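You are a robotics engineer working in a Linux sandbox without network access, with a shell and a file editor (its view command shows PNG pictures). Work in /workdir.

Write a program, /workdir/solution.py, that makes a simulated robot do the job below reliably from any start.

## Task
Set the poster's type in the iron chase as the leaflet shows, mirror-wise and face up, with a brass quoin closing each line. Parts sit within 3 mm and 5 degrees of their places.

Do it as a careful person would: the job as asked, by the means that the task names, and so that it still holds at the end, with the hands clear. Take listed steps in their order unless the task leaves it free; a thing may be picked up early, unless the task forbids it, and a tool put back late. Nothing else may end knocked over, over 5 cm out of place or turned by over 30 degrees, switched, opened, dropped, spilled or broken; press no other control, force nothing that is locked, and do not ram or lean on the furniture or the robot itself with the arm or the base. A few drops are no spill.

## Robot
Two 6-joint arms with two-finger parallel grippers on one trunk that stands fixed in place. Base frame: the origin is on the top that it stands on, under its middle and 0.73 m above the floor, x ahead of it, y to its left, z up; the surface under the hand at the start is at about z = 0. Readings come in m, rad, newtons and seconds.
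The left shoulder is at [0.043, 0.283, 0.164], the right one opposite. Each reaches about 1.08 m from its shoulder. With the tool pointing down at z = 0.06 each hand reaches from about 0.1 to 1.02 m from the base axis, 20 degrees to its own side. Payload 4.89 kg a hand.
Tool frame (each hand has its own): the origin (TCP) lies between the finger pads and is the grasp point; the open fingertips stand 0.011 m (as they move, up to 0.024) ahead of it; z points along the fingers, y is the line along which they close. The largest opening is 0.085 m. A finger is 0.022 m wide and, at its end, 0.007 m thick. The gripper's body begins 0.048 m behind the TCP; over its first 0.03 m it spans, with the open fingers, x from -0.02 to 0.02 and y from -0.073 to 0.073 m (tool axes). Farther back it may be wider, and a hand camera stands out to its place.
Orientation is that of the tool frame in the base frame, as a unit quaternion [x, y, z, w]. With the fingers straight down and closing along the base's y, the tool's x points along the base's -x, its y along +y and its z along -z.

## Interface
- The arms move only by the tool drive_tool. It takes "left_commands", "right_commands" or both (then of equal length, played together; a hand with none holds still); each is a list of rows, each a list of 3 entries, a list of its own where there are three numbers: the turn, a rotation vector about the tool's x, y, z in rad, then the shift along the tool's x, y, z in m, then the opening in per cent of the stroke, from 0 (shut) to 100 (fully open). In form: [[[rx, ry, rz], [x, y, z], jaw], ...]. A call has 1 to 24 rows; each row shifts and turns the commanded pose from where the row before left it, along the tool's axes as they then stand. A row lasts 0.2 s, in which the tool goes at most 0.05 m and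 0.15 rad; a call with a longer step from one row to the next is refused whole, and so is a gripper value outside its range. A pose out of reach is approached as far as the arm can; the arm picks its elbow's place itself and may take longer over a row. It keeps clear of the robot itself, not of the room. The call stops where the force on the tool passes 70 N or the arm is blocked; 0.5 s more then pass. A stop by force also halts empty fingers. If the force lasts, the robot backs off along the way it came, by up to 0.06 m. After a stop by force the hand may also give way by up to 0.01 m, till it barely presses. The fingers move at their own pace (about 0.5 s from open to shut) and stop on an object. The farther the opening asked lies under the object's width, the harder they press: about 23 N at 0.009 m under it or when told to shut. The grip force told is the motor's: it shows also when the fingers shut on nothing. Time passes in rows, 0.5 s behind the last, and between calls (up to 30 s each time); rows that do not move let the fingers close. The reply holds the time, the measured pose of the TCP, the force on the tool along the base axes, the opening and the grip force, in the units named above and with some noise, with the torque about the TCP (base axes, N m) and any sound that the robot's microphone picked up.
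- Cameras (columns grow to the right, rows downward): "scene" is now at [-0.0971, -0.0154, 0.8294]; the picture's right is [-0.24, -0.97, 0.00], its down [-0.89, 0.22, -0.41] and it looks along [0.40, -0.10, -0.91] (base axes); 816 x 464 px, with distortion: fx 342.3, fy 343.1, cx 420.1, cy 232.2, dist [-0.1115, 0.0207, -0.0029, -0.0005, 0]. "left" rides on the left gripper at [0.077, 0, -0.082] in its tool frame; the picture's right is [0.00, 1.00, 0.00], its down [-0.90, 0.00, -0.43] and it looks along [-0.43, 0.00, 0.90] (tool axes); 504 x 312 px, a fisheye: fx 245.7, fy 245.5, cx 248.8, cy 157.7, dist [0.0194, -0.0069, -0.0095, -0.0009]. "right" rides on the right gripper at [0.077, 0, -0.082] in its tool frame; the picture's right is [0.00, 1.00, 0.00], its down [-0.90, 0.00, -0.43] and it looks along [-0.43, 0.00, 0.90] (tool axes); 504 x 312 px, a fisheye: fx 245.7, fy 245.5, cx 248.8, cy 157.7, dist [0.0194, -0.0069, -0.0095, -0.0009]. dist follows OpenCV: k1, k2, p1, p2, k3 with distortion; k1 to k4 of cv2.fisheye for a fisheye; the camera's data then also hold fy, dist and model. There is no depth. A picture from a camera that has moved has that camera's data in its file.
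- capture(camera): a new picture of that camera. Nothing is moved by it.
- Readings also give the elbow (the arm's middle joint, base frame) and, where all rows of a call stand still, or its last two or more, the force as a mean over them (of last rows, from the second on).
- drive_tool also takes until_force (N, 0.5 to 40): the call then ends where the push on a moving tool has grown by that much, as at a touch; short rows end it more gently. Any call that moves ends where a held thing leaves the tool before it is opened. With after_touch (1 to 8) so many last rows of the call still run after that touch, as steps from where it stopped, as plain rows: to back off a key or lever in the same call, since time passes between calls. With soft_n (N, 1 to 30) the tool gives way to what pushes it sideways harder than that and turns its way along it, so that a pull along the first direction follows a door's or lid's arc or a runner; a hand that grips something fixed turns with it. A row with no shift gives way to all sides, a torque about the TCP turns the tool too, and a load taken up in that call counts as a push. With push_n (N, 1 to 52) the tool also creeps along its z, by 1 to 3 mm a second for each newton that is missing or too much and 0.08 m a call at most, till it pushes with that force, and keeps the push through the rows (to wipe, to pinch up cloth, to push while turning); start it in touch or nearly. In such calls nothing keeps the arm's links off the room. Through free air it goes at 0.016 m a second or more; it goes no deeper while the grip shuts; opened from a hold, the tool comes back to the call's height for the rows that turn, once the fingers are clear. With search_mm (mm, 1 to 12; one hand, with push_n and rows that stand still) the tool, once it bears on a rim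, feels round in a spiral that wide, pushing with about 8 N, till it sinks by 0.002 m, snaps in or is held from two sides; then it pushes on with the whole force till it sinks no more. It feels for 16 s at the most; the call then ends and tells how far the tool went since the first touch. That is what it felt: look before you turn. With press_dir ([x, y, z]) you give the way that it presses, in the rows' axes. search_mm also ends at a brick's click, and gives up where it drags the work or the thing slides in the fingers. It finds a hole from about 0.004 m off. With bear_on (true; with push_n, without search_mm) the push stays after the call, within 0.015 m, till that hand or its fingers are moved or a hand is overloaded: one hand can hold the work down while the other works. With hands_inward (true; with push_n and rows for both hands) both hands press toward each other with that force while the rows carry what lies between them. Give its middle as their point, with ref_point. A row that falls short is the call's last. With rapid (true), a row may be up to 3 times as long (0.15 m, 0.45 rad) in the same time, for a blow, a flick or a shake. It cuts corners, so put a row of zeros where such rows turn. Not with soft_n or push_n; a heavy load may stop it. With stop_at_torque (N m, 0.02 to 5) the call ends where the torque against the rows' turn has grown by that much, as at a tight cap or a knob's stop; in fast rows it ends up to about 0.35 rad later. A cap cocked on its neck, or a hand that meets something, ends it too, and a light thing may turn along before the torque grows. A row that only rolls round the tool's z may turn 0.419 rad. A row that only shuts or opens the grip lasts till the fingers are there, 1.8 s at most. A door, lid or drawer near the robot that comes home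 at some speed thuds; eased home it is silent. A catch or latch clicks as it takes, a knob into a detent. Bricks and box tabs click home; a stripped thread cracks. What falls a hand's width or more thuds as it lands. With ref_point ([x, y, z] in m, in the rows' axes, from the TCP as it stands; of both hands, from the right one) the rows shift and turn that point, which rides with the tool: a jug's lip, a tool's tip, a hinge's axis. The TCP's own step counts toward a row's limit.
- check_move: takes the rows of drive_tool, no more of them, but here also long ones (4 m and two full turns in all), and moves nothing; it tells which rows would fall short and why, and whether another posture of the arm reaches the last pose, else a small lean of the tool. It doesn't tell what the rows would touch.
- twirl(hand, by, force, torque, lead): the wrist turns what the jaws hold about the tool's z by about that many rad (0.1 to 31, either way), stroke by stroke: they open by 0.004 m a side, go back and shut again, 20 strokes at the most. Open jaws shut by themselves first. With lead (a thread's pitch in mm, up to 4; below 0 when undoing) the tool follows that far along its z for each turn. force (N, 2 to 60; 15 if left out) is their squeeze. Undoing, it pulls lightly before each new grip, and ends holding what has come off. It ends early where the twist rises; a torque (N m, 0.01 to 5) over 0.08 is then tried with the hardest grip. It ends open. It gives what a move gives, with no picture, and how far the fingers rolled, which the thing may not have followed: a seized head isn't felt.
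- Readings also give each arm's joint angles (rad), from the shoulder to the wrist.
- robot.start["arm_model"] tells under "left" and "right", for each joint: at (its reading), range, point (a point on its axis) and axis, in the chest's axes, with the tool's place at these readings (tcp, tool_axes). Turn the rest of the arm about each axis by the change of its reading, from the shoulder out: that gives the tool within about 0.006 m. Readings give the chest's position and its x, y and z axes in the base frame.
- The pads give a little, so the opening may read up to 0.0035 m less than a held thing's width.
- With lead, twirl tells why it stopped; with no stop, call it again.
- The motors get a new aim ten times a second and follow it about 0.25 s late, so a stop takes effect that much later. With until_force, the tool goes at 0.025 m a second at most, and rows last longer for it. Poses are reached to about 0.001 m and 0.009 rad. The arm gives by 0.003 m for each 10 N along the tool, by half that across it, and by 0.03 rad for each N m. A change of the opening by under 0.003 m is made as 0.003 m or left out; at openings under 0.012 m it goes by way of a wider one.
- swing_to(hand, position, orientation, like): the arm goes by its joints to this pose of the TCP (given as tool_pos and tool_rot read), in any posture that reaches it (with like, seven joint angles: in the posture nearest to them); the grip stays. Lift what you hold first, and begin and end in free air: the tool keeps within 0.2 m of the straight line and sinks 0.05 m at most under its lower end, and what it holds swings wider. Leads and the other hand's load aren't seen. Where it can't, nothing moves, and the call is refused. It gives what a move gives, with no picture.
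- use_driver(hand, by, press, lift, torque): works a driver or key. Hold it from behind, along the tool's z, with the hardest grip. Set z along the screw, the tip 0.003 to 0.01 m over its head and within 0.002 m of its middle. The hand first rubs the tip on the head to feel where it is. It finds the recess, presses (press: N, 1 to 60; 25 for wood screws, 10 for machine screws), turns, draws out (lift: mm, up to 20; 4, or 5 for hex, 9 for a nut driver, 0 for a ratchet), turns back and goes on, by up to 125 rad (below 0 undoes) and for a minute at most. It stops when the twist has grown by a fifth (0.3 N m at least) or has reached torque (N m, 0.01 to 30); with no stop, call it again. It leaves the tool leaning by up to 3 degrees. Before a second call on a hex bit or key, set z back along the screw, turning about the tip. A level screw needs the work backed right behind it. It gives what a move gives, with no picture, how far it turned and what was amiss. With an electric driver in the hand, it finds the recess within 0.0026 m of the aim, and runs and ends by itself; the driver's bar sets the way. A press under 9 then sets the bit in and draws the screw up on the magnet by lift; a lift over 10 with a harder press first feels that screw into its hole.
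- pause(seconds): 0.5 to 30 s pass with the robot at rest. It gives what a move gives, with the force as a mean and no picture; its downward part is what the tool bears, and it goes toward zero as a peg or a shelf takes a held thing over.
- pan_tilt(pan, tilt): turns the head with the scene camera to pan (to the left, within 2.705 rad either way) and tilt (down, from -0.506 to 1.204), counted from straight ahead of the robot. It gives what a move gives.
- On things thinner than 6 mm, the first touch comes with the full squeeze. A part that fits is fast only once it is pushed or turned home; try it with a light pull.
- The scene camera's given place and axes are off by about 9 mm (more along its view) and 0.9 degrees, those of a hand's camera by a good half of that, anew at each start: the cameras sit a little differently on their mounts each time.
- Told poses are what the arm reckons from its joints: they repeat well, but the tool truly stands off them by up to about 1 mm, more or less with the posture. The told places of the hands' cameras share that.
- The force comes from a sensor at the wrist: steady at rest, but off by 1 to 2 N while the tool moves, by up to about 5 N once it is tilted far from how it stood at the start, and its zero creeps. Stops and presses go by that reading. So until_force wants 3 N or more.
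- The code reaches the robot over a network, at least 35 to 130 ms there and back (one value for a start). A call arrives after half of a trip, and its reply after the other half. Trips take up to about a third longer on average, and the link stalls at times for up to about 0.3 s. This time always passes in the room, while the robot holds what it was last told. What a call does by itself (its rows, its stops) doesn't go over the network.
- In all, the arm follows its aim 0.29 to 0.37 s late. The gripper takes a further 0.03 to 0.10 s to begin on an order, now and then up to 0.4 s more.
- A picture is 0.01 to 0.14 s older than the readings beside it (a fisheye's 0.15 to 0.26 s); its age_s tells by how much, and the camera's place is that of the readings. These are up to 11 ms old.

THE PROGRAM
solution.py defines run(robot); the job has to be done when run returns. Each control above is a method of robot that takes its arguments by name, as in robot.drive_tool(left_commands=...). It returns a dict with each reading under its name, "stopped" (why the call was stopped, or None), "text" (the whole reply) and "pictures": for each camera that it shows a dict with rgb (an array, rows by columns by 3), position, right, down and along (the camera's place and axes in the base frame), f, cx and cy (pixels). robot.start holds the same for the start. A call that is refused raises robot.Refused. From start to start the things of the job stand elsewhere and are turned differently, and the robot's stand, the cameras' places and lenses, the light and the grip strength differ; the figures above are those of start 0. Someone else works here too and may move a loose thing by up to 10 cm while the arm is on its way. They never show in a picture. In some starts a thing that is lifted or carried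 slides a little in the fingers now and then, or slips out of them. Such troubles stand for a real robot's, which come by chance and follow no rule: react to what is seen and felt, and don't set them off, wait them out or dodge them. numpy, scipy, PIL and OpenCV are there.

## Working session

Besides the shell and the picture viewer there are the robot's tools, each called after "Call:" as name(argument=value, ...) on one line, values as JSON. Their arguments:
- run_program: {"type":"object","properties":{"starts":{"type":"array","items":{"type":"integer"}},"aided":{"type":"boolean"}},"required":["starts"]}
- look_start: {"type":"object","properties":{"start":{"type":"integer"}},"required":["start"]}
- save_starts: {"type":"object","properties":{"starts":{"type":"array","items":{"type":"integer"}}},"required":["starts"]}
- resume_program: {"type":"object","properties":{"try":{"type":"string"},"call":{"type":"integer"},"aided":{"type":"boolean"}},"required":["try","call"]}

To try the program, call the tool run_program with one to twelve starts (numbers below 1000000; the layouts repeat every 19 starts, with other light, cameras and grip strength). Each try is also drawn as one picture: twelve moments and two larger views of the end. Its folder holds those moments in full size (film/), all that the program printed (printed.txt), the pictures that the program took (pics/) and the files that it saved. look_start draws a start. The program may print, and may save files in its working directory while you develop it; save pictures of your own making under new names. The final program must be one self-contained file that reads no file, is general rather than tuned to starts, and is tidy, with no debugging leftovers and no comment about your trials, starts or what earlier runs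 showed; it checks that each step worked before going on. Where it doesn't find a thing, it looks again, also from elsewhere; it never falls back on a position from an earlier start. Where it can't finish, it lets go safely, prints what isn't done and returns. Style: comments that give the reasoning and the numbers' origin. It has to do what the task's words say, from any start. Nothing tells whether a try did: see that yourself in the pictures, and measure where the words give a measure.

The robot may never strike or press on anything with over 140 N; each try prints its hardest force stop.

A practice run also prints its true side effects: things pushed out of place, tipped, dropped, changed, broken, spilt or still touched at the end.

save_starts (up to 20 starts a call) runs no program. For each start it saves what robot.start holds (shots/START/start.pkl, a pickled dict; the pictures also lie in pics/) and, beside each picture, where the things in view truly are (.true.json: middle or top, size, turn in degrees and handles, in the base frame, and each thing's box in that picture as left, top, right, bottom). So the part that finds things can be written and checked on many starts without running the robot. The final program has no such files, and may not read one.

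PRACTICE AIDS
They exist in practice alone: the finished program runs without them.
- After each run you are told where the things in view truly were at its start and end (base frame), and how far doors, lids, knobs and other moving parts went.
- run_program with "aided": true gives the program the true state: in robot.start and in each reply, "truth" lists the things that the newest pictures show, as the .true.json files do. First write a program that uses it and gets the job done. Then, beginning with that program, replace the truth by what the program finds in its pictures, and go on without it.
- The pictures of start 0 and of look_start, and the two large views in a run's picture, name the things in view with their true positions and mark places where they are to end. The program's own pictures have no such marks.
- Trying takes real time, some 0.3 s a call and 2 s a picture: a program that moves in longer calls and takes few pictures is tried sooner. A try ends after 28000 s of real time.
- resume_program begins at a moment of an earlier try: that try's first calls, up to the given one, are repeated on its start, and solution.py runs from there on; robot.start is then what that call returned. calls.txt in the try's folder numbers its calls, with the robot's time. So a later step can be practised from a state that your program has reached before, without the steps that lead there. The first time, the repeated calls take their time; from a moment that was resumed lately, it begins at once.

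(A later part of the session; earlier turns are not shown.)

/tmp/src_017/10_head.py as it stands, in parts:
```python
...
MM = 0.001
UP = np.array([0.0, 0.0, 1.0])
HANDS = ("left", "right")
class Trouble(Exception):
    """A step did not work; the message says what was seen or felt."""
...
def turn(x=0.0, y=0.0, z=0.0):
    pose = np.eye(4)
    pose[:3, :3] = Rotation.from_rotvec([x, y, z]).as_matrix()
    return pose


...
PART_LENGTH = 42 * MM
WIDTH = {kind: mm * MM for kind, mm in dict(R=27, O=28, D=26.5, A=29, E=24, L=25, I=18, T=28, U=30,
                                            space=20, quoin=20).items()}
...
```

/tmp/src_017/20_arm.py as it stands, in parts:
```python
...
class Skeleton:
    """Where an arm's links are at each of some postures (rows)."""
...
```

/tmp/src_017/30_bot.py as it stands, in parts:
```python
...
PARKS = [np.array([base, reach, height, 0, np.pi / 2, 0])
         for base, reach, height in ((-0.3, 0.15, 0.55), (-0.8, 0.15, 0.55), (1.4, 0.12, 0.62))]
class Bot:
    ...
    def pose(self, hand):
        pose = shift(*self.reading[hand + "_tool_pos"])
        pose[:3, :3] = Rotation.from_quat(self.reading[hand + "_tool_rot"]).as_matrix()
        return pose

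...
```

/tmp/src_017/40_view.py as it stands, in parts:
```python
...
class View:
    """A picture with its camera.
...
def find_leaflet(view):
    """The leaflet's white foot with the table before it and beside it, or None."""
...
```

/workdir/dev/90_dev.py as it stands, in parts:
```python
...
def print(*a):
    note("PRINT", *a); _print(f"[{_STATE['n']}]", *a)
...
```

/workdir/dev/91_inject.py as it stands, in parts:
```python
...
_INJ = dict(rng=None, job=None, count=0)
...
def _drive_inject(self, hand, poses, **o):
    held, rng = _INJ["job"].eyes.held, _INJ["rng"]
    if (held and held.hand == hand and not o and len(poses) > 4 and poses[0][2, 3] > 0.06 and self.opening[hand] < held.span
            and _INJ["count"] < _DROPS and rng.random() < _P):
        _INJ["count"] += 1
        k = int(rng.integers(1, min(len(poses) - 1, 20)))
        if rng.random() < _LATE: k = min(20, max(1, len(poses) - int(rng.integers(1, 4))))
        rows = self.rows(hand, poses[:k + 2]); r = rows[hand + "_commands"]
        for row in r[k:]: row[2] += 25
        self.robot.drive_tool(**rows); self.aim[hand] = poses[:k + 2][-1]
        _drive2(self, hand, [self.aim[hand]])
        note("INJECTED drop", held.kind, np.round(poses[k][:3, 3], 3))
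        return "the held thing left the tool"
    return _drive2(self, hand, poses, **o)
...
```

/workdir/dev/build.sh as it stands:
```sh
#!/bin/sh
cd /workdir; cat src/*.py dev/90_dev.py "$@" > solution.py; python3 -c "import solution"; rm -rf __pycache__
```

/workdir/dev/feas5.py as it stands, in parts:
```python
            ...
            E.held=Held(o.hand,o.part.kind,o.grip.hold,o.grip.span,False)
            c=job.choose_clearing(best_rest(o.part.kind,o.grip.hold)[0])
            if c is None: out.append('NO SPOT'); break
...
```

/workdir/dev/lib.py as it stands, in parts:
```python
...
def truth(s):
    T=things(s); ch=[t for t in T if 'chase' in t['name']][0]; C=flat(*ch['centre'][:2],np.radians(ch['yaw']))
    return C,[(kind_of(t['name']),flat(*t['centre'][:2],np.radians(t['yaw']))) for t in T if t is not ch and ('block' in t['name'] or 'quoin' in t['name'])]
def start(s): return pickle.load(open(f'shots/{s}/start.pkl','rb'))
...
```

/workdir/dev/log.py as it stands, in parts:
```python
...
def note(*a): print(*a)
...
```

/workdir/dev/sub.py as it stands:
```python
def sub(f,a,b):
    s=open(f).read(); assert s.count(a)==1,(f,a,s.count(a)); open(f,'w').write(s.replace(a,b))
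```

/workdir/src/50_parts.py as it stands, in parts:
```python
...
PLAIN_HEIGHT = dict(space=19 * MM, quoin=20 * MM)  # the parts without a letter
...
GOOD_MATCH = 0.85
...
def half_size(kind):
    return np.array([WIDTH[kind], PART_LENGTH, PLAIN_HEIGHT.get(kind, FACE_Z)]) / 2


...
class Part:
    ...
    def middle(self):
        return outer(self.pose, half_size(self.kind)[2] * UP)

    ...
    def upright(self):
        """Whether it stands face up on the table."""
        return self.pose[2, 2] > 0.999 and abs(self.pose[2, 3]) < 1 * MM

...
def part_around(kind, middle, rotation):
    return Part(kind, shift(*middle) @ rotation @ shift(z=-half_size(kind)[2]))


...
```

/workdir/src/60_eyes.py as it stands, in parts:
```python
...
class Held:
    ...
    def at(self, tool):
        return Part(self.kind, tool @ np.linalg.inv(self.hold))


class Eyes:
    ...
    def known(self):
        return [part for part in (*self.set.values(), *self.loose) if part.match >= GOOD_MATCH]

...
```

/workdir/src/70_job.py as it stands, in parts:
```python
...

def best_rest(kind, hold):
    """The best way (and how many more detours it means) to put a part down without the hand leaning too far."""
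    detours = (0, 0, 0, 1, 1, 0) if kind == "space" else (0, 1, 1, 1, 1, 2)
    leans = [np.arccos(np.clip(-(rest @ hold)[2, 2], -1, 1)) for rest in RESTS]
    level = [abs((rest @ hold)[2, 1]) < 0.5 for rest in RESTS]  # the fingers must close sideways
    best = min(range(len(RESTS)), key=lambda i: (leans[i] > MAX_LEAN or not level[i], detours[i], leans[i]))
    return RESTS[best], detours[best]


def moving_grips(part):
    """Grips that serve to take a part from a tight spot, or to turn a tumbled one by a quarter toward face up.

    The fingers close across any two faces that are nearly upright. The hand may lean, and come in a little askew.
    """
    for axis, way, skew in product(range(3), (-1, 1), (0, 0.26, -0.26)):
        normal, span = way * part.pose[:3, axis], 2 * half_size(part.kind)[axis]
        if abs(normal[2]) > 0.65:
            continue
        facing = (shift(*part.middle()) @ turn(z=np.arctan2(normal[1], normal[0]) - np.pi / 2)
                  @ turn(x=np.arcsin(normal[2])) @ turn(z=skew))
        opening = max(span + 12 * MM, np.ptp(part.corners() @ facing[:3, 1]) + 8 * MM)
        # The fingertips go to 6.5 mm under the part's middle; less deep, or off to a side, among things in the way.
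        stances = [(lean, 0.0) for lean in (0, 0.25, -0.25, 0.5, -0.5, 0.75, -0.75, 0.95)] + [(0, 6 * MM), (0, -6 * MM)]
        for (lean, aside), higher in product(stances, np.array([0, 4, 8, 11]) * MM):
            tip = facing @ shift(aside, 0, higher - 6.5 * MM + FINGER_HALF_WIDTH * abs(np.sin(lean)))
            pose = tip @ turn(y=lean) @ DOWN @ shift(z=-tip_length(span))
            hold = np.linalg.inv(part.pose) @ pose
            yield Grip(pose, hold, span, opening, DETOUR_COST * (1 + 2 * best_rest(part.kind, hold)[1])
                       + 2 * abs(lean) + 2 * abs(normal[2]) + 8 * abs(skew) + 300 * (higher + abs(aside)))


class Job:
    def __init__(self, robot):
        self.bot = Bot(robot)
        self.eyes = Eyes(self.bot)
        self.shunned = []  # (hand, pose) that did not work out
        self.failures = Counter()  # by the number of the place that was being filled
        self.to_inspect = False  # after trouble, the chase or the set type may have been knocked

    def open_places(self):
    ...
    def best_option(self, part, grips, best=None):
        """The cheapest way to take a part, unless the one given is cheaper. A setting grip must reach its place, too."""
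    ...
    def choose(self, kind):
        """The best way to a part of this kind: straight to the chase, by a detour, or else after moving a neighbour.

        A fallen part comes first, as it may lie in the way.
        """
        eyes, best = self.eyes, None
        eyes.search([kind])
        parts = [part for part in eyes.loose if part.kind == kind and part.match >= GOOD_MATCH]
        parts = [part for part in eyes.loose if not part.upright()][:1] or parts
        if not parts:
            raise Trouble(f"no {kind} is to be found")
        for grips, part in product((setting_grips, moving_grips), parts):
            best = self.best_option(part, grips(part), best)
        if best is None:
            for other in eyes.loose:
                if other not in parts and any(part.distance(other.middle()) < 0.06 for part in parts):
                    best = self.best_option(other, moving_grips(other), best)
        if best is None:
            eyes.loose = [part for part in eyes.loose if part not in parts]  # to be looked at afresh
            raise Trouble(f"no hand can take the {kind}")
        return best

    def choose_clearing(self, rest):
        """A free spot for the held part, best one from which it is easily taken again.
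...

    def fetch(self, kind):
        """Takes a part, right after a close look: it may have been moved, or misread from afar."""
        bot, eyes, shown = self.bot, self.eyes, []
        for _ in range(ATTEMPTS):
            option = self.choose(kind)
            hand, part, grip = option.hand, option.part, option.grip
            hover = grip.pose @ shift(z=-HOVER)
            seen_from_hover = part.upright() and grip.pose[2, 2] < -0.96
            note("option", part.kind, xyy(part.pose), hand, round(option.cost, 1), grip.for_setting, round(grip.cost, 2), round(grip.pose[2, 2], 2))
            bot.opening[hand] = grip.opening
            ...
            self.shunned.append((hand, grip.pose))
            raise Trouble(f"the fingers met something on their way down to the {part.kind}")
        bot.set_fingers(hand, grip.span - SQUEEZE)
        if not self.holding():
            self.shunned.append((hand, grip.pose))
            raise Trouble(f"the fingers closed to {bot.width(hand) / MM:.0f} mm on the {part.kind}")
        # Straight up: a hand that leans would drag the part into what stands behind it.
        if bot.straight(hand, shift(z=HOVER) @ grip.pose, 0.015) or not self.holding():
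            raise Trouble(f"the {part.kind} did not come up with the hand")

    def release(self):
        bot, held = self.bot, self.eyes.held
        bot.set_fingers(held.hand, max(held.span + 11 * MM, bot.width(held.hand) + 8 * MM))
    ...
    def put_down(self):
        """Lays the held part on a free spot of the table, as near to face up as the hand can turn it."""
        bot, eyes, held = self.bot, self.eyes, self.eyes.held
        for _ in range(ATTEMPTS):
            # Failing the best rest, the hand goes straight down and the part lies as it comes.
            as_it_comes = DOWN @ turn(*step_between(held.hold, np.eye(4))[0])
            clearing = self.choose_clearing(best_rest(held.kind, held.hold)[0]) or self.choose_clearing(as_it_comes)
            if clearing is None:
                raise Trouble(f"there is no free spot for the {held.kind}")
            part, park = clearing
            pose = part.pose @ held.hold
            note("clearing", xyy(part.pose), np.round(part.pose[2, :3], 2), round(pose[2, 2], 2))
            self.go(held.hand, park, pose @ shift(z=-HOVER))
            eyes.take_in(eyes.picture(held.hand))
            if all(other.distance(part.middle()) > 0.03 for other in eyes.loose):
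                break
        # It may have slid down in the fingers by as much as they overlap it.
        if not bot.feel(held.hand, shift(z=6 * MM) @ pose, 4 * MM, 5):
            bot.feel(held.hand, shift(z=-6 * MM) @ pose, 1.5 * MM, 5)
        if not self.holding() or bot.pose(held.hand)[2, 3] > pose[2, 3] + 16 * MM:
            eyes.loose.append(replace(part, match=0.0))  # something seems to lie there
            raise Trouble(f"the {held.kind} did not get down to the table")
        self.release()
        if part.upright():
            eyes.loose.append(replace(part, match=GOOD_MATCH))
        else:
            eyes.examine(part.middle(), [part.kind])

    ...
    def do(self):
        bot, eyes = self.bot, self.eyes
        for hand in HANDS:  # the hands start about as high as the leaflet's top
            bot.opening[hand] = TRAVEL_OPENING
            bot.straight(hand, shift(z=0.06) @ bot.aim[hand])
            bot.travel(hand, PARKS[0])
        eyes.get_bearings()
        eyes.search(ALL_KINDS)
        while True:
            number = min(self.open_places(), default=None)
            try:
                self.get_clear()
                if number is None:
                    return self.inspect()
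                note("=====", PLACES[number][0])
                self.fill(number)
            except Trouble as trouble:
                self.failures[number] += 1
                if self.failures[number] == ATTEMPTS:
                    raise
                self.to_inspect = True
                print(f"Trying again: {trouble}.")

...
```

```bash
cd /workdir && cat > /tmp/e6.py <<'E'
exec(open('/workdir/dev/sub.py').read())
f='src/70_job.py'
sub(f,'''    detours = (0, 0, 0, 1, 1, 0) if kind == "space" else (0, 1, 1, 1, 1, 2)
''','''    detours = (0, 1, 1, 1, 1, 2)
''')
sub(f,'def best_rest(kind, hold):','def best_rest(hold):')
sub(f,'best_rest(part.kind, hold)','best_rest(hold)')
sub(f,'best_rest(held.kind, held.hold)','best_rest(held.hold)')
sub(f,'''        self.to_inspect = False  # after trouble, the chase or the set type may have been knocked
''','''        # After trouble, the chase or the set type may have been knocked, and the space may have rolled onto a side.
        self.to_inspect = self.to_gauge = False
''')
sub(f,'self.to_inspect = True','self.to_inspect = self.to_gauge = True')
sub(f,'''        for grips, part in product((setting_grips, moving_grips), parts):
            best = self.best_option(part, grips(part), best)
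''','''        for grips_for, part in product((setting_grips, moving_grips), parts):
            grips = grips_for(part)
            if part.kind == "space" and self.to_gauge:  # it is taken across first, if the fingers have room for that
                grips = [replace(grip, cost=grip.cost + 10 * (grip.span == PART_LENGTH)) for grip in grips if not grip.for_setting]
            best = self.best_option(part, grips, best)
''')
sub(f,'''    def fetch(self, kind):
''','''    def gauge_space(self):
        """The space is plain and only 1 mm wider than high. No picture tells which is which; the fingers read to 0.2 mm."""
        held = self.eyes.held
        width, other = self.bot.width(held.hand), WIDTH["space"] + PLAIN_HEIGHT["space"] - held.span
        self.to_gauge = width > WIDTH["space"] + 0.5 * MM  # then it is held askew
        if not self.to_gauge and abs(width - other) < abs(width - held.span):
            rolled = part_around("space", half_size("space") * UP, turn(y=np.pi / 2))
            held.hold, held.span = np.linalg.inv(rolled.pose) @ held.hold, other
        note("gauged", round(width / MM, 1), held.span, self.to_gauge)

    def fetch(self, kind):
''')
sub(f,'''            raise Trouble(f"the {part.kind} did not come up with the hand")
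''','''            raise Trouble(f"the {part.kind} did not come up with the hand")
        if part.kind == "space" and self.to_gauge and grip.span < PART_LENGTH:
            self.gauge_space()
''')
sub(f,'''        if part.upright():
            eyes.loose.append(replace(part, match=GOOD_MATCH))
''','''        if part.upright() or part.kind == "space":  # a look would not tell how the space lies
            eyes.loose.append(replace(part, match=GOOD_MATCH))
''')
for g in ('dev/feas4.py','dev/feas5.py'): sub(g,'best_rest(o.part.kind,o.grip.hold)','best_rest(o.grip.hold)')
sub('dev/91_inject.py','and _INJ["count"] < _DROPS and','and _INJ["count"] < _DROPS and (not _KINDS or _KINDS.get(held.kind, 0) > 0) and')
sub('dev/91_inject.py','''        _INJ["count"] += 1
''','''        _INJ["count"] += 1
        if _KINDS: _KINDS[held.kind] -= 1
''')
E
python3 /tmp/e6.py; sed -i 's/^_SEED, _DROPS, _P, _LATE = .*/_SEED, _DROPS, _P, _LATE = 2, 4, 1.0, 0.5; _KINDS = dict(space=1, quoin=2, I=1)/' dev/91_inject.py; sh dev/build.sh dev/91_inject.py; python3 - <<'E'
exec(open('/workdir/dev/log.py').read().split("if __name__")[0])
class R:
    def __init__(s,st): s.start=st
for s,w in ((11,.019),(3,.019),(8,.020)):
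    st=start(s); job=Job(R(st)); C,P=truth(s); E=job.eyes; E.chase=C; job.bot.leaflet=find_leaflet(View(st['pictures']['scene']))
    for h in HANDS: job.bot.aim[h]=Skeleton(h,PARKS[0]).tool[0]
    E.loose=[Part(k,p,1.) for k,p in P]; E.search=lambda k:None; job.to_gauge=True; job.bot.width=lambda h:w
    for i in range(4):
        o=job.choose('space'); print(o.grip.for_setting,o.grip.span,round(o.grip.cost,1))
        if o.grip.for_setting: break
        E.loose.remove(o.part); E.held=Held(o.hand,'space',o.grip.hold,o.grip.span,False); job.bot.aim[o.hand]=o.grip.pose
        job.bot.aim[HANDS[o.hand=='left']]=Skeleton(HANDS[o.hand=='left'],o.park).tool[0]
        if job.to_gauge and o.grip.span<PART_LENGTH: job.gauge_space(); print(E.held.at(o.grip.pose).middle()-o.part.middle())
        p=job.choose_clearing(best_rest(E.held.hold)[0])[0]; p.match=1; E.loose.append(p); print('  ->',np.round(p.middle(),4),np.round(p.pose[2,:3],2))
E
```

```text
False 0.02 3.0
gauged 19.0 0.019 False
[ 0.00000000e+00 -2.77555756e-17 -1.73472348e-18]
  -> [0.3875 0.3125 0.01  ] [-1.  0.  0.]
False 0.042 4.5
  -> [0.4125 0.1375 0.0095] [0. 0. 1.]
True 0.042 0
False 0.02 3.0
gauged 19.0 0.019 False
[ 0.00000000e+00  0.00000000e+00 -3.46944695e-18]
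  -> [ 0.1125 -0.2125  0.01  ] [-1.  0.  0.]
False 0.042 4.5
  -> [ 0.4625 -0.1375  0.0095] [0. 0. 1.]
True 0.042 0
False 0.02 3.0
gauged 20.0 0.02 False
[0. 0. 0.]
  -> [0.3875 0.0875 0.0095] [0. 0. 1.]
True 0.042 0
```

Call:
run_program(starts=[0,2,3,7,12,18], aided=true)

```text
start 0: the program ran to its end; ended at 921 s after 638 calls; force stops 0; side effects: none; picture: runs/020_start0/film.png
truly, at the start (base frame, m): iron chase middle [0.357, -0.016, 0.009], turned -91.0 degrees; letter r type block middle [0.168, -0.246, 0.012], turned 27.0 degrees; letter o type block middle [0.199, -0.149, 0.012], turned -146.0 degrees; letter d type block middle [0.487, -0.346, 0.012], turned 54.0 degrees; letter a type block middle [0.331, -0.412, 0.012], turned 59.0 degrees; blank space block middle [0.196, 0.337, 0.01], turned -155.0 degrees; letter d type block middle [0.341, -0.203, 0.012], turned -88.0 degrees; letter e type block middle [0.467, -0.053, 0.012], turned -15.0 degrees; brass quoin middle [0.426, 0.215, 0.01], turned 121.0 degrees; letter l type block middle [0.222, 0.18, 0.012], turned -69.0 degrees; letter e type block middle [0.329, 0.292, 0.012], turned 128.0 degrees; letter i type block middle [0.55, 0.235, 0.012], turned 103.0 degrees; letter t type block middle [0.215, 0.084, 0.012], turned -31.0 degrees; letter u type block middle [0.198, 0.01, 0.012], turned 12.0 degrees; letter r type block middle [0.111, 0.227, 0.012], turned -93.0 degrees; letter a type block middle [0.314, 0.182, 0.012], turned 35.0 degrees
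truly, at the end (base frame, m): iron chase middle [0.357, -0.016, 0.009], turned -91.0 degrees; letter r type block middle [0.389, -0.104, 0.02], turned -91.0 degrees; letter o type block middle [0.389, -0.076, 0.02], turned -91.0 degrees; letter d type block middle [0.391, 0.026, 0.02], turned -91.0 degrees; letter a type block middle [0.326, 0.05, 0.02], turned -91.0 degrees; blank space block middle [0.39, 0.003, 0.018], turned -91.0 degrees; letter d type block middle [0.389, -0.049, 0.02], turned -91.0 degrees; letter e type block middle [0.391, 0.052, 0.02], turned -91.0 degrees; brass quoin middle [0.391, 0.074, 0.018], turned 90.0 degrees; letter l type block middle [0.324, -0.104, 0.02], turned -91.0 degrees; letter e type block middle [0.324, -0.079, 0.02], turned -91.0 degrees; letter i type block middle [0.324, -0.058, 0.02], turned 89.0 degrees; letter t type block middle [0.324, -0.035, 0.02], turned -91.0 degrees; letter u type block middle [0.325, -0.006, 0.02], turned -91.0 degrees; letter r type block middle [0.326, 0.022, 0.02], turned -91.0 degrees; letter a type block middle [0.39, -0.021, 0.02], turned -91.0 degrees
[180] Trying again: the left arm was stopped on its way: the held thing left the tool.
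[301] Trying again: the right arm was stopped on its way: the held thing left the tool.
[335] Trying again: the right arm was stopped on its way: the held thing left the tool.
[461] Trying again: the right arm was stopped on its way: the held thing left the tool.
[638] Both lines are set and closed.
pictures 89 calls 638 robot s 920.9 real s 735

start 2: the program ran to its end; ended at 1186 s after 771 calls; force stops 0; side effects: none; picture: runs/020_start2/film.png
truly, at the start (base frame, m): iron chase middle [0.27, 0.047, 0.009], turned 167.0 degrees; letter r type block middle [0.471, -0.123, 0.012], turned 159.0 degrees; letter o type block middle [0.509, -0.369, 0.012], turned 27.0 degrees; letter d type block middle [0.362, -0.102, 0.012], turned 7.0 degrees; letter a type block middle [0.209, -0.321, 0.012], turned 26.0 degrees; blank space block middle [0.431, 0.248, 0.01], turned 126.0 degrees; letter d type block middle [0.342, -0.275, 0.012], turned -32.0 degrees; letter e type block middle [0.473, -0.021, 0.012], turned -179.0 degrees; brass quoin middle [0.331, 0.251, 0.01], turned -126.0 degrees; letter l type block middle [0.55, 0.275, 0.012], turned -94.0 degrees; letter e type block middle [0.463, 0.158, 0.012], turned 111.0 degrees; letter i type block middle [0.14, 0.235, 0.012], turned 44.0 degrees; letter t type block middle [0.479, -0.229, 0.012], turned -96.0 degrees; letter u type block middle [0.441, 0.324, 0.012], turned 92.0 degrees; letter r type block middle [0.203, 0.309, 0.012], turned -178.0 degrees; letter a type block middle [0.447, 0.079, 0.012], turned 9.0 degrees
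truly, at the end (base frame, m): iron chase middle [0.27, 0.047, 0.009], turned 167.0 degrees; letter r type block middle [0.177, 0.034, 0.02], turned 167.0 degrees; letter o type block middle [0.204, 0.028, 0.02], turned -13.0 degrees; letter d type block middle [0.23, 0.022, 0.02], turned 167.0 degrees; letter a type block middle [0.257, 0.016, 0.02], turned 167.0 degrees; blank space block middle [0.281, 0.011, 0.018], turned -13.0 degrees; letter d type block middle [0.304, 0.005, 0.02], turned 167.0 degrees; letter e type block middle [0.329, 0.0, 0.02], turned 167.0 degrees; brass quoin middle [0.365, 0.059, 0.018], turned 167.0 degrees; letter l type block middle [0.19, 0.098, 0.02], turned 167.0 degrees; letter e type block middle [0.214, 0.092, 0.02], turned 167.0 degrees; letter i type block middle [0.235, 0.088, 0.02], turned 167.0 degrees; letter t type block middle [0.257, 0.083, 0.02], turned 167.0 degrees; letter u type block middle [0.285, 0.076, 0.02], turned 167.0 degrees; letter r type block middle [0.313, 0.071, 0.02], turned 167.0 degrees; letter a type block middle [0.34, 0.064, 0.02], turned 167.0 degrees
[156] Trying again: the A did not come up with the hand.
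[224] Trying again: the left arm was stopped on its way: the held thing left the tool.
[362] Trying again: the left arm was stopped on its way: the held thing left the tool.
[389] Trying again: the left arm was stopped on its way: the held thing left the tool.
[414] Trying again: the quoin did not come up with the hand.
[566] Trying again: the right arm was stopped on its way: the held thing left the tool.
[771] Both lines are set and closed.
pictures 111 calls 771 robot s 1185.8 real s 936

start 3: the program ran to its end; ended at 1019 s after 698 calls; force stops 0; side effects: none; picture: runs/020_start3/film.png
truly, at the start (base frame, m): iron chase middle [0.298, -0.015, 0.009], turned 179.0 degrees; letter r type block middle [0.35, -0.232, 0.012], turned -90.0 degrees; letter o type block middle [0.255, -0.225, 0.012], turned 137.0 degrees; letter d type block middle [0.374, -0.162, 0.012], turned 36.0 degrees; letter a type block middle [0.498, 0.073, 0.012], turned -71.0 degrees; blank space block middle [0.358, 0.231, 0.01], turned 59.0 degrees; letter d type block middle [0.346, -0.282, 0.012], turned 103.0 degrees; letter e type block middle [0.219, -0.341, 0.012], turned -37.0 degrees; brass quoin middle [0.447, 0.191, 0.01], turned -44.0 degrees; letter l type block middle [0.292, 0.388, 0.012], turned -150.0 degrees; letter e type block middle [0.192, 0.186, 0.012], turned 23.0 degrees; letter i type block middle [0.399, 0.118, 0.012], turned 167.0 degrees; letter t type block middle [0.491, -0.265, 0.012], turned 139.0 degrees; letter u type block middle [0.221, 0.333, 0.012], turned 54.0 degrees; letter r type block middle [0.428, 0.281, 0.012], turned 73.0 degrees; letter a type block middle [0.309, 0.137, 0.012], turned -60.0 degrees
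truly, at the end (base frame, m): iron chase middle [0.298, -0.015, 0.009], turned 179.0 degrees; letter r type block middle [0.336, 0.017, 0.02], turned 179.0 degrees; letter o type block middle [0.238, -0.046, 0.02], turned 179.0 degrees; letter d type block middle [0.265, -0.046, 0.02], turned 179.0 degrees; letter a type block middle [0.364, 0.017, 0.02], turned 179.0 degrees; blank space block middle [0.317, -0.047, 0.018], turned -1.0 degrees; letter d type block middle [0.34, -0.048, 0.02], turned 179.0 degrees; letter e type block middle [0.235, 0.019, 0.02], turned 179.0 degrees; brass quoin middle [0.389, 0.016, 0.018], turned -2.0 degrees; letter l type block middle [0.21, 0.019, 0.02], turned 179.0 degrees; letter e type block middle [0.366, -0.048, 0.02], turned 179.0 degrees; letter i type block middle [0.256, 0.018, 0.02], turned 179.0 degrees; letter t type block middle [0.279, 0.018, 0.02], turned 179.0 degrees; letter u type block middle [0.308, 0.018, 0.02], turned 179.0 degrees; letter r type block middle [0.21, -0.046, 0.02], turned 179.0 degrees; letter a type block middle [0.293, -0.047, 0.02], turned 179.0 degrees
[173] Trying again: the left arm was stopped on its way: the held thing left the tool.
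[293] Trying again: the left arm was stopped on its way: the held thing left the tool.
[320] Trying again: the left arm was stopped on its way: the held thing left the tool.
[491] Trying again: the right arm was stopped on its way: the held thing left the tool.
[698] Both lines are set and closed.
pictures 96 calls 698 robot s 1018.9 real s 828

start 7: the program ran to its end; ended at 1094 s after 727 calls; force stops 0; side effects: none; picture: runs/020_start7/film.png
truly, at the start (base frame, m): iron chase middle [0.37, -0.019, 0.009], turned -89.0 degrees; letter r type block middle [0.44, -0.443, 0.012], turned 43.0 degrees; letter o type block middle [0.546, -0.281, 0.012], turned -178.0 degrees; letter d type block middle [0.487, -0.003, 0.012], turned -166.0 degrees; letter a type block middle [0.22, -0.347, 0.012], turned -55.0 degrees; blank space block middle [0.304, 0.184, 0.01], turned 1.0 degrees; letter d type block middle [0.323, -0.237, 0.012], turned -44.0 degrees; letter e type block middle [0.426, -0.295, 0.012], turned 180.0 degrees; brass quoin middle [0.36, 0.158, 0.01], turned 14.0 degrees; letter l type block middle [0.395, 0.303, 0.012], turned 51.0 degrees; letter e type block middle [0.432, 0.185, 0.012], turned 160.0 degrees; letter i type block middle [0.201, 0.145, 0.012], turned 30.0 degrees; letter t type block middle [0.252, -0.189, 0.012], turned 124.0 degrees; letter u type block middle [0.171, -0.027, 0.012], turned -167.0 degrees; letter r type block middle [0.479, 0.341, 0.012], turned -102.0 degrees; letter a type block middle [0.191, 0.25, 0.012], turned 62.0 degrees
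truly, at the end (base frame, m): iron chase middle [0.37, -0.019, 0.009], turned -89.0 degrees; letter r type block middle [0.405, -0.107, 0.02], turned -89.0 degrees; letter o type block middle [0.404, -0.079, 0.02], turned -89.0 degrees; letter d type block middle [0.404, -0.052, 0.02], turned -89.0 degrees; letter a type block middle [0.337, 0.045, 0.02], turned -89.0 degrees; blank space block middle [0.402, 0.001, 0.018], turned -89.0 degrees; letter d type block middle [0.402, 0.024, 0.02], turned -89.0 degrees; letter e type block middle [0.34, -0.084, 0.02], turned -89.0 degrees; brass quoin middle [0.401, 0.071, 0.018], turned -88.0 degrees; letter l type block middle [0.339, -0.109, 0.02], turned -89.0 degrees; letter e type block middle [0.401, 0.049, 0.02], turned -89.0 degrees; letter i type block middle [0.339, -0.063, 0.02], turned 91.0 degrees; letter t type block middle [0.339, -0.04, 0.02], turned -89.0 degrees; letter u type block middle [0.338, -0.011, 0.02], turned -89.0 degrees; letter r type block middle [0.337, 0.017, 0.02], turned -89.0 degrees; letter a type block middle [0.403, -0.024, 0.02], turned -89.0 degrees
[192] Trying again: the right arm was stopped on its way: the held thing left the tool.
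[325] Trying again: the right arm was stopped on its way: the held thing left the tool.
[351] Trying again: the right arm was stopped on its way: the held thing left the tool.
[517] Trying again: the right arm was stopped on its way: the held thing left the tool.
[727] Both lines are set and closed.
pictures 103 calls 727 robot s 1093.7 real s 873

start 12: the program ran to its end; ended at 1255 s after 810 calls; force stops 0; side effects: none; picture: runs/020_start12/film.png
truly, at the start (base frame, m): iron chase middle [0.274, 0.095, 0.009], turned 7.0 degrees; letter r type block middle [0.409, -0.374, 0.012], turned 117.0 degrees; letter o type block middle [0.481, -0.192, 0.012], turned 53.0 degrees; letter d type block middle [0.345, -0.23, 0.012], turned 68.0 degrees; letter a type block middle [0.422, -0.143, 0.012], turned 170.0 degrees; blank space block middle [0.322, 0.27, 0.01], turned 145.0 degrees; letter d type block middle [0.235, -0.228, 0.012], turned -74.0 degrees; letter e type block middle [0.085, -0.002, 0.012], turned -155.0 degrees; brass quoin middle [0.384, -0.047, 0.01], turned -173.0 degrees; letter l type block middle [0.477, 0.219, 0.012], turned -88.0 degrees; letter e type block middle [0.055, 0.105, 0.012], turned 142.0 degrees; letter i type block middle [0.354, 0.396, 0.012], turned -150.0 degrees; letter t type block middle [0.05, -0.112, 0.012], turned 165.0 degrees; letter u type block middle [0.284, 0.412, 0.012], turned 111.0 degrees; letter r type block middle [0.259, -0.052, 0.012], turned 104.0 degrees; letter a type block middle [0.484, 0.136, 0.012], turned -122.0 degrees
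truly, at the end (base frame, m): iron chase middle [0.274, 0.095, 0.009], turned 7.0 degrees; letter r type block middle [0.241, 0.059, 0.02], turned 7.0 degrees; letter o type block middle [0.33, 0.135, 0.02], turned 7.0 degrees; letter d type block middle [0.303, 0.132, 0.02], turned 7.0 degrees; letter a type block middle [0.213, 0.055, 0.02], turned 7.0 degrees; blank space block middle [0.251, 0.125, 0.018], turned -173.0 degrees; letter d type block middle [0.228, 0.123, 0.02], turned 7.0 degrees; letter e type block middle [0.342, 0.071, 0.02], turned 7.0 degrees; brass quoin middle [0.181, 0.116, 0.018], turned -173.0 degrees; letter l type block middle [0.366, 0.075, 0.02], turned 7.0 degrees; letter e type block middle [0.203, 0.119, 0.02], turned 7.0 degrees; letter i type block middle [0.321, 0.069, 0.02], turned -173.0 degrees; letter t type block middle [0.298, 0.066, 0.02], turned 7.0 degrees; letter u type block middle [0.269, 0.062, 0.02], turned 7.0 degrees; letter r type block middle [0.357, 0.139, 0.02], turned 7.0 degrees; letter a type block middle [0.275, 0.128, 0.02], turned 7.0 degrees
[189] Trying again: the right arm was stopped on its way: the held thing left the tool.
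[340] Trying again: the left arm was stopped on its way: the held thing left the tool.
[368] Trying again: the left arm was stopped on its way: the held thing left the tool.
[540] Trying again: the right arm was stopped on its way: the held thing left the tool.
[629] Trying again: the I is not in its place.
[810] Both lines are set and closed.
pictures 117 calls 810 robot s 1255.3 real s 1015

start 18: the program ran to its end; ended at 1178 s after 774 calls; force stops 0; side effects: none; picture: runs/020_start18/film.png
truly, at the start (base frame, m): iron chase middle [0.355, 0.027, 0.009], turned -85.0 degrees; letter r type block middle [0.196, 0.041, 0.012], turned 53.0 degrees; letter o type block middle [0.191, -0.22, 0.012], turned 159.0 degrees; letter d type block middle [0.38, -0.325, 0.012], turned -55.0 degrees; letter a type block middle [0.395, -0.186, 0.012], turned 66.0 degrees; blank space block middle [0.372, 0.351, 0.01], turned -167.0 degrees; letter d type block middle [0.281, -0.161, 0.012], turned -171.0 degrees; letter e type block middle [0.084, -0.031, 0.012], turned 43.0 degrees; brass quoin middle [0.081, 0.204, 0.01], turned -91.0 degrees; letter l type block middle [0.604, 0.363, 0.012], turned -155.0 degrees; letter e type block middle [0.514, 0.128, 0.012], turned 55.0 degrees; letter i type block middle [0.111, 0.156, 0.012], turned -57.0 degrees; letter t type block middle [0.506, 0.018, 0.012], turned -85.0 degrees; letter u type block middle [0.44, 0.339, 0.012], turned 86.0 degrees; letter r type block middle [0.268, 0.336, 0.012], turned 52.0 degrees; letter a type block middle [0.303, 0.456, 0.012], turned 51.0 degrees
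truly, at the end (base frame, m): iron chase middle [0.355, 0.027, 0.009], turned -85.0 degrees; letter r type block middle [0.396, -0.057, 0.02], turned -85.0 degrees; letter o type block middle [0.394, -0.03, 0.02], turned -85.0 degrees; letter d type block middle [0.384, 0.072, 0.02], turned -85.0 degrees; letter a type block middle [0.388, 0.025, 0.02], turned -85.0 degrees; blank space block middle [0.386, 0.049, 0.018], turned 95.0 degrees; letter d type block middle [0.391, -0.003, 0.02], turned -85.0 degrees; letter e type block middle [0.329, -0.04, 0.02], turned -85.0 degrees; brass quoin middle [0.314, 0.114, 0.018], turned -85.0 degrees; letter l type block middle [0.331, -0.064, 0.02], turned -85.0 degrees; letter e type block middle [0.382, 0.098, 0.02], turned -85.0 degrees; letter i type block middle [0.327, -0.019, 0.02], turned 95.0 degrees; letter t type block middle [0.324, 0.004, 0.02], turned -85.0 degrees; letter u type block middle [0.322, 0.033, 0.02], turned -85.0 degrees; letter r type block middle [0.32, 0.061, 0.02], turned -85.0 degrees; letter a type block middle [0.317, 0.089, 0.02], turned -85.0 degrees
[212] Trying again: the left arm was stopped on its way: the held thing left the tool.
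[333] Trying again: the left arm was stopped on its way: the held thing left the tool.
[359] Trying again: the left arm was stopped on its way: the held thing left the tool.
[544] Trying again: the left arm was stopped on its way: the held thing left the tool.
[720] Trying again: the quoin does not go into its gap.
[727] Trying again: the quoin does not go into its gap.
[774] Both lines are set and closed.
pictures 109 calls 774 robot s 1178.4 real s 929
```

```bash
cd /workdir; for s in 0 2 3 7 12 18; do echo == $s; grep -E "gauged|examined.* space|in place space" runs/020_start$s/notes.txt | sed -n '1,3p;$p' | cut -c1-170; done; echo; grep -v " seen " runs/020_start12/notes.txt | awk -F'[][ ]' '$2>=535 && $2<=665' | grep -vE "in place [A-HJ-Z] 1|in place (space|quoin) 1" | cut -c1-170
```

```text
== 0
[198 278s 228r] examined [ 0.263 -0.009  0.012] space (271 -16.4 -72.8) [262. -19.  20.] [ 0.01  1.   -0.03] 0.96 TRUE space [0.5 0.9 1.1] yaw -0 tilt 90
[206 300s 238r] gauged 20 0.02 False
[241 350s 275r] in place space 1 [-0.1 -0.1  0. ] -0.9 0.92 TRUE space [-0.8  0.3  0.5] yaw -0 tilt 180
[634 916s 732r] in place space 1 [ 1.5 -0.4  0. ] 1.5 0.97 TRUE space [ 0.8 -0.3  0.5] yaw -0 tilt 180
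== 2
[221 336s 257r] gauged 20 0.02 False
[242 368s 282r] examined [ 0.421 -0.069  0.01 ] space (421.8 -68.1 30.8) [421. -68.  10.] [0.06 0.   1.  ] 0.98 TRUE space [-0.1  0.5  0.3] yaw 0 tilt 90
[256 394s 295r] gauged 18.8 0.019 False
[754 1157s 918r] in place space 1 [0. 0. 0.] -0 0.95 TRUE space [1.1 0.2 0.5] yaw 179 tilt 0
== 3
[192 281s 227r] examined [0.37  0.002 0.   ] space (368.7 -0.1 21) [369.   3.  25.] [-0.12 -0.31  0.94] 0.98 TRUE space [-0.7  0.   0.2] yaw -1 tilt 159
[198 293s 232r] gauged 20 0.02 False
[233 338s 265r] in place space 1 [-0.1  0.1  0. ] 0.3 0.98 TRUE space [0.1 0.2 0.5] yaw -180 tilt 180
[694 1011s 824r] in place space 1 [0. 0. 0.] 0 0.97 TRUE space [ 1.  -0.1  0.5] yaw 179 tilt 180
== 7
[210 307s 243r] examined [0.402 0.042 0.   ] space (403.6 40.8 159.7) [403.  41.  18.] [-0.05  0.01  1.  ] 0.98 TRUE space [-0.8 -0.2 -0.1] yaw 127 tilt 90
[216 318s 248r] gauged 19.2 0.019 False
[266 399s 305r] in place space 1 [ 0.4 -0.3 -0. ] -0.7 0.97 TRUE space [ 0.  -0.1  0.5] yaw -0 tilt 180
[723 1085s 868r] in place space 1 [ 2.  -0.4  0. ] 1 0.98 TRUE space [-0.1 -0.   0.5] yaw -0 tilt 180
== 12
[206 300s 233r] examined [0.314 0.234 0.01 ] space (315.6 234.6 -59.5) [316. 235.   8.] [0.   0.01 1.  ] 0.99 TRUE space [-0.7 -0.2  1.6] yaw 180 tilt 180
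[221 324s 246r] gauged 20 0.02 False
[252 370s 280r] in place space 1 [-0.3  0.  -0. ] 0.7 0.97 TRUE space [-0.6  0.6  0.5] yaw -180 tilt 180
[805 1245s 1010r] in place space 1 [ 1.9 -0.2 -0. ] 0.6 0.96 TRUE space [0.6 0.6 0.5] yaw 179 tilt 180
== 18
[229 354s 263r] examined [0.411 0.298 0.01 ] space (410.6 298.3 153.3) [411. 298.   9.] [0.01 0.   1.  ] 0.99 TRUE space [-0.  -0.8  0.9] yaw -0 tilt 0
[243 380s 277r] gauged 20.1 0.02 False
[274 423s 312r] in place space 1 [ 0.1  0.3 -0. ] 0 0.95 TRUE space [-1.3  0.6  0.5] yaw -179 tilt 0
[770 1171s 924r] in place space 1 [0.  0.7 0. ] -1.5 0.94 TRUE space [ 0.8 -0.2  0.5] yaw 180 tilt 0

[540 853s 679r] INJECTED drop I [0.313 0.066 0.082]
[540 853s 679r] PRINT Trying again: the right arm was stopped on its way: the held thing left the tool.
[558 878s 700r] examined [0.35  0.106 0.   ] I (347.3 103.8 -164.9) [347. 104.  43.] [-0.    0.01  1.  ] 0.93 TRUE i [ 0.2 -0.2  0.1] yaw -0 tilt 0
[558 878s 700r] ===== I
[558 878s 700r] option I (347.3 103.8 -164.9) right 3.6 False 3.01 -1
[564 889s 707r] clearing (387.5 -37.5 180) [0. 0. 1.] -1
[576 903s 719r] chase (0 0.1 -0) 0.97
[576 903s 719r] option I (387.5 -37.5 180) right 0.7 True 0 -1
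[580 908s 725r] option I (388.4 -37.8 0.8) right 0.3 True 0 -1
[590 920s 734r] chase (0.1 0.2 0.1) 0.89
[590 920s 734r] in hand [-0.   0.   1.1] 0.93 TRUE i [-0.6 -0.3  0.7] yaw 179 tilt 7
[591 923s 736r]   feel [-4.5 -2.5 15. ] False [-4.2 -2.6 14.3] [-0.4 -0.1  0.9]
[592 924s 738r]   feel [-4.5 -2.5  8. ] False [-4.  -2.5  7.5] [-1.4  0.3  0.8]
[593 926s 739r]   feel [-4.5  4.   7.5] True [-3.7  0.2  7.6] [-0.9 -0.8  0.8]
[594 928s 742r]   feel [-4.5 -0.1  4.5] False [-4.2  0.2  5.1] [-0.4 -0.2  0.1]
[595 931s 745r]   feel [ 6.  -0.1  5.1] True [ 0.9 -0.2  5.2] [-2.3  0.2  0.9]
[599 934s 748r] chase (-0.2 -0.1 -0) 0.95
[599 934s 748r] in place I 1 [-4.2  0.2  0. ] 2.5 0.97 TRUE i [-4.1  0.3  0.5] yaw -178 tilt 0
[612 954s 762r] in place I 3 [-4.2 -0.1 -0. ] 2.2 0.92 TRUE i [-4.1  0.3  0.5] yaw -178 tilt 0
[629 978s 781r] examined [0.318 0.07  0.   ] I (317 67.5 -170) [317.  68.  19.] [0.01 0.   1.  ] 0.94 TRUE i [ 0.  -0.4  0.6] yaw -0 tilt 0
[629 978s 781r] PRINT Trying again: the I is not in its place.
[629 978s 781r] ===== I
[629 978s 781r] option I (317 67.5 -170) right 7.6 False 5.9 -0.97
[636 995s 791r] clearing (387.5 -37.5 180) [0. 0. 1.] -0.97
[648 1012s 805r] chase (0.1 -0.1 -0.1) 1
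[648 1012s 805r] option I (387.5 -37.5 180) right 0.8 True 0 -1
[652 1018s 811r] option I (388.5 -37.4 0) right 0.3 True 0 -1
[662 1030s 820r] chase (-0.1 -0 0.1) 0.84
[662 1030s 820r] in hand [-0.  -0.  -0.1] 0.9 TRUE i [-0.8  0.6  0.4] yaw 180 tilt 8
[663 1033s 822r]   feel [-4.5 -2.5 15. ] False [-3.9 -2.5 15.3] [-0.1 -0.5  0.8]
[664 1034s 823r]   feel [-4.5 -2.5  8. ] False [-3.8 -2.7  8.8] [-0.1 -0.6  0.5]
[665 1036s 825r]   feel [-4.5  4.   8.8] True [-4.4 -0.3  8.8] [0.2 0.4 0.3]
```

```bash
cd /workdir && grep -v " seen " runs/020_start18/notes.txt | awk -F'[][ ]' '$2>=690' | grep -vE "in place [B-Z] 1|in place space 1" | cut -c1-170
```

```text
[694 1067s 830r] chase (0.8 -0.2 0) 0.7
[694 1067s 830r] in hand [0.  0.  0.1] 0.82 TRUE a [ 1.3 -0.2 -0.5] yaw -1 tilt 8
[695 1069s 832r]   feel [-4.5 -2.5 15. ] False [-3.9 -2.4 15. ] [ 0.  -0.7 -0.3]
[696 1071s 833r]   feel [-4.5 -2.5  8. ] False [-3.8 -2.   8.2] [ 0.1 -1.  -0.3]
[697 1073s 835r]   feel [-4.5  4.   8.2] True [-3.8 -0.4  8. ] [ 1.3 -0.7 -0.5]
[698 1074s 837r]   feel [-4.5 -0.7  4.5] False [-4.3 -0.6  4.7] [ 0.4 -0.2 -0.6]
[699 1077s 841r]   feel [ 6.  -0.7  4.7] True [ 0.6 -0.4  4.7] [-0.3  2.5 -0.9]
[703 1081s 844r] chase (0.1 0.1 -0) 0.92
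[703 1081s 844r] in place A 1 [-1.9 -0.1 -0. ] -0.6 0.92 TRUE a [-0.7  0.2  0.5] yaw -0 tilt 0
[703 1081s 844r] ===== quoin
[703 1081s 844r] option quoin (80.3 203.7 90.1) right 1 True 0 -1
[708 1089s 850r] option quoin (80.3 203.7 90.1) right 0.4 True 0 -1
[718 1101s 859r] chase (-0.3 0.4 -0) 1
[718 1101s 859r] in hand [0. 0. 1.] 0.93 TRUE quoin [-1.8 -0.  -0.7] yaw 0 tilt 0
[719 1103s 861r]   feel [-2.  0. 22.] False [-1.9 -0.8 21.8] [ 0.  -0.1 -1.6]
[720 1105s 864r]   feel [-2.  0.  7.] True [-1.6 -0.7 10.2] [ 0.  -0.5  0. ]
[720 1105s 864r] PRINT Trying again: the quoin does not go into its gap.
[721 1107s 865r] ===== quoin
[725 1109s 868r] chase (0.2 -0 -0) 1
[725 1109s 868r] in hand [0.  0.  0.9] 0.94 TRUE quoin [-1.6 -0.2 -0.6] yaw 0 tilt 0
[726 1111s 869r]   feel [-2.  0. 22.] False [-2.1 -0.3 22.1] [ 0.4 -0.1 -1.5]
[727 1113s 872r]   feel [-2.  0.  7.] True [-2.5  0.5 10.2] [ 0.1  0.  -0.4]
[727 1113s 872r] PRINT Trying again: the quoin does not go into its gap.
[728 1115s 874r] ===== quoin
[728 1115s 874r] clearing (387.5 -162.5 -135) [0. 0. 1.] -1
[740 1133s 889r] chase (-0.3 -0.2 0) 1
[740 1133s 889r] in place A 1 [0.  0.3 0. ] 0.4 0.95 TRUE a [ 0.7 -0.5  0.5] yaw -0 tilt 0
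[740 1133s 889r] in place quoin 1 [-0.4  0.2 -0. ] -0.7 0.99 TRUE e [22.5  0.5  2. ] yaw -0 tilt 0
[740 1133s 889r] in place A 1 [-1.3 -0.2  0. ] -0.1 0.96 TRUE a [-0.3  0.1  0.5] yaw -0 tilt 0
[740 1133s 889r] option quoin (387.5 -162.5 -135) right 1.1 True 0 -1
[744 1138s 894r] option quoin (388.8 -160.1 45.9) right 0.6 True 0 -1
[754 1150s 904r] chase (-0.1 0 0) 0.81
[754 1150s 904r] in hand [ 0.   0.  -0.8] 0.92 TRUE quoin [ 0.9 -0.5 -0.6] yaw -0 tilt 0
[755 1152s 906r]   feel [-2.  0. 22.] False [-2.  -0.4 21.9] [ 0.2 -0.4 -1.6]
[756 1154s 907r]   feel [-2.  0.  7.] False [-2.  -0.2  7.1] [ 0.1 -0.5 -1.5]
[757 1156s 910r]   feel [6.  0.  7.1] True [ 0.3 -0.2  6.9] [ 0.2  1.9 -1.7]
[758 1157s 913r]   feel [0.  0.  4.5] False [ 0.6 -0.5  4.8] [ 0.3  1.5 -1.1]
[762 1163s 917r]   feel [ 0.  0. 22.] False [ 0.6  0.4 22.2] [ 0.  -0.5  0.2]
[763 1165s 919r]   feel [ 0.  0. 10.] False [ 0.4 -0.1 14.6] [-0.9 -2.8 10. ]
[766 1168s 922r] chase (-0.2 -0.1 -0) 0.96
[766 1168s 922r] in place quoin 1 [-0.7 -0.5  0. ] -0.6 0.96 TRUE quoin [ 0.3 -0.5  0. ] yaw -0 tilt 0
[770 1171s 924r] chase (0.6 0.1 -0) 1
[770 1171s 924r] in place A 1 [0.  0.5 0. ] 0.5 0.94 TRUE a [ 0.3 -0.5  0.5] yaw -0 tilt 0
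[770 1171s 925r] in place quoin 1 [-0.3  0.2 -0. ] -0.5 0.99 TRUE e [22.1  0.5  2. ] yaw -0 tilt 0
[770 1171s 925r] in place A 1 [ 0.3 -0.1  0. ] -0.3 0.94 TRUE a [ 0.4 -0.1  0.5] yaw -0 tilt 0
[770 1171s 925r] in place quoin 1 [-0.4 -0.5  0. ] -0.5 0.99 TRUE quoin [-0.3 -0.6  0. ] yaw -0 tilt 0
[774 1178s 928r] PRINT Both lines are set and closed.
```

```bash
cd /workdir && cat > dev/94_giveup.py <<'E'

_search = Eyes.search
def _search2(self, kinds):
    _search(self, kinds + ["O"] * (len(kinds) > 1)); note("search ended", len(self.loose), sorted(p.kind for p in self.known()))
Eyes.search = _search2
def _insert(self, place, side):
    raise Trouble("pretended")
Job.insert = _insert
E
sh dev/build.sh dev/94_giveup.py
```

```text
(no output)
```

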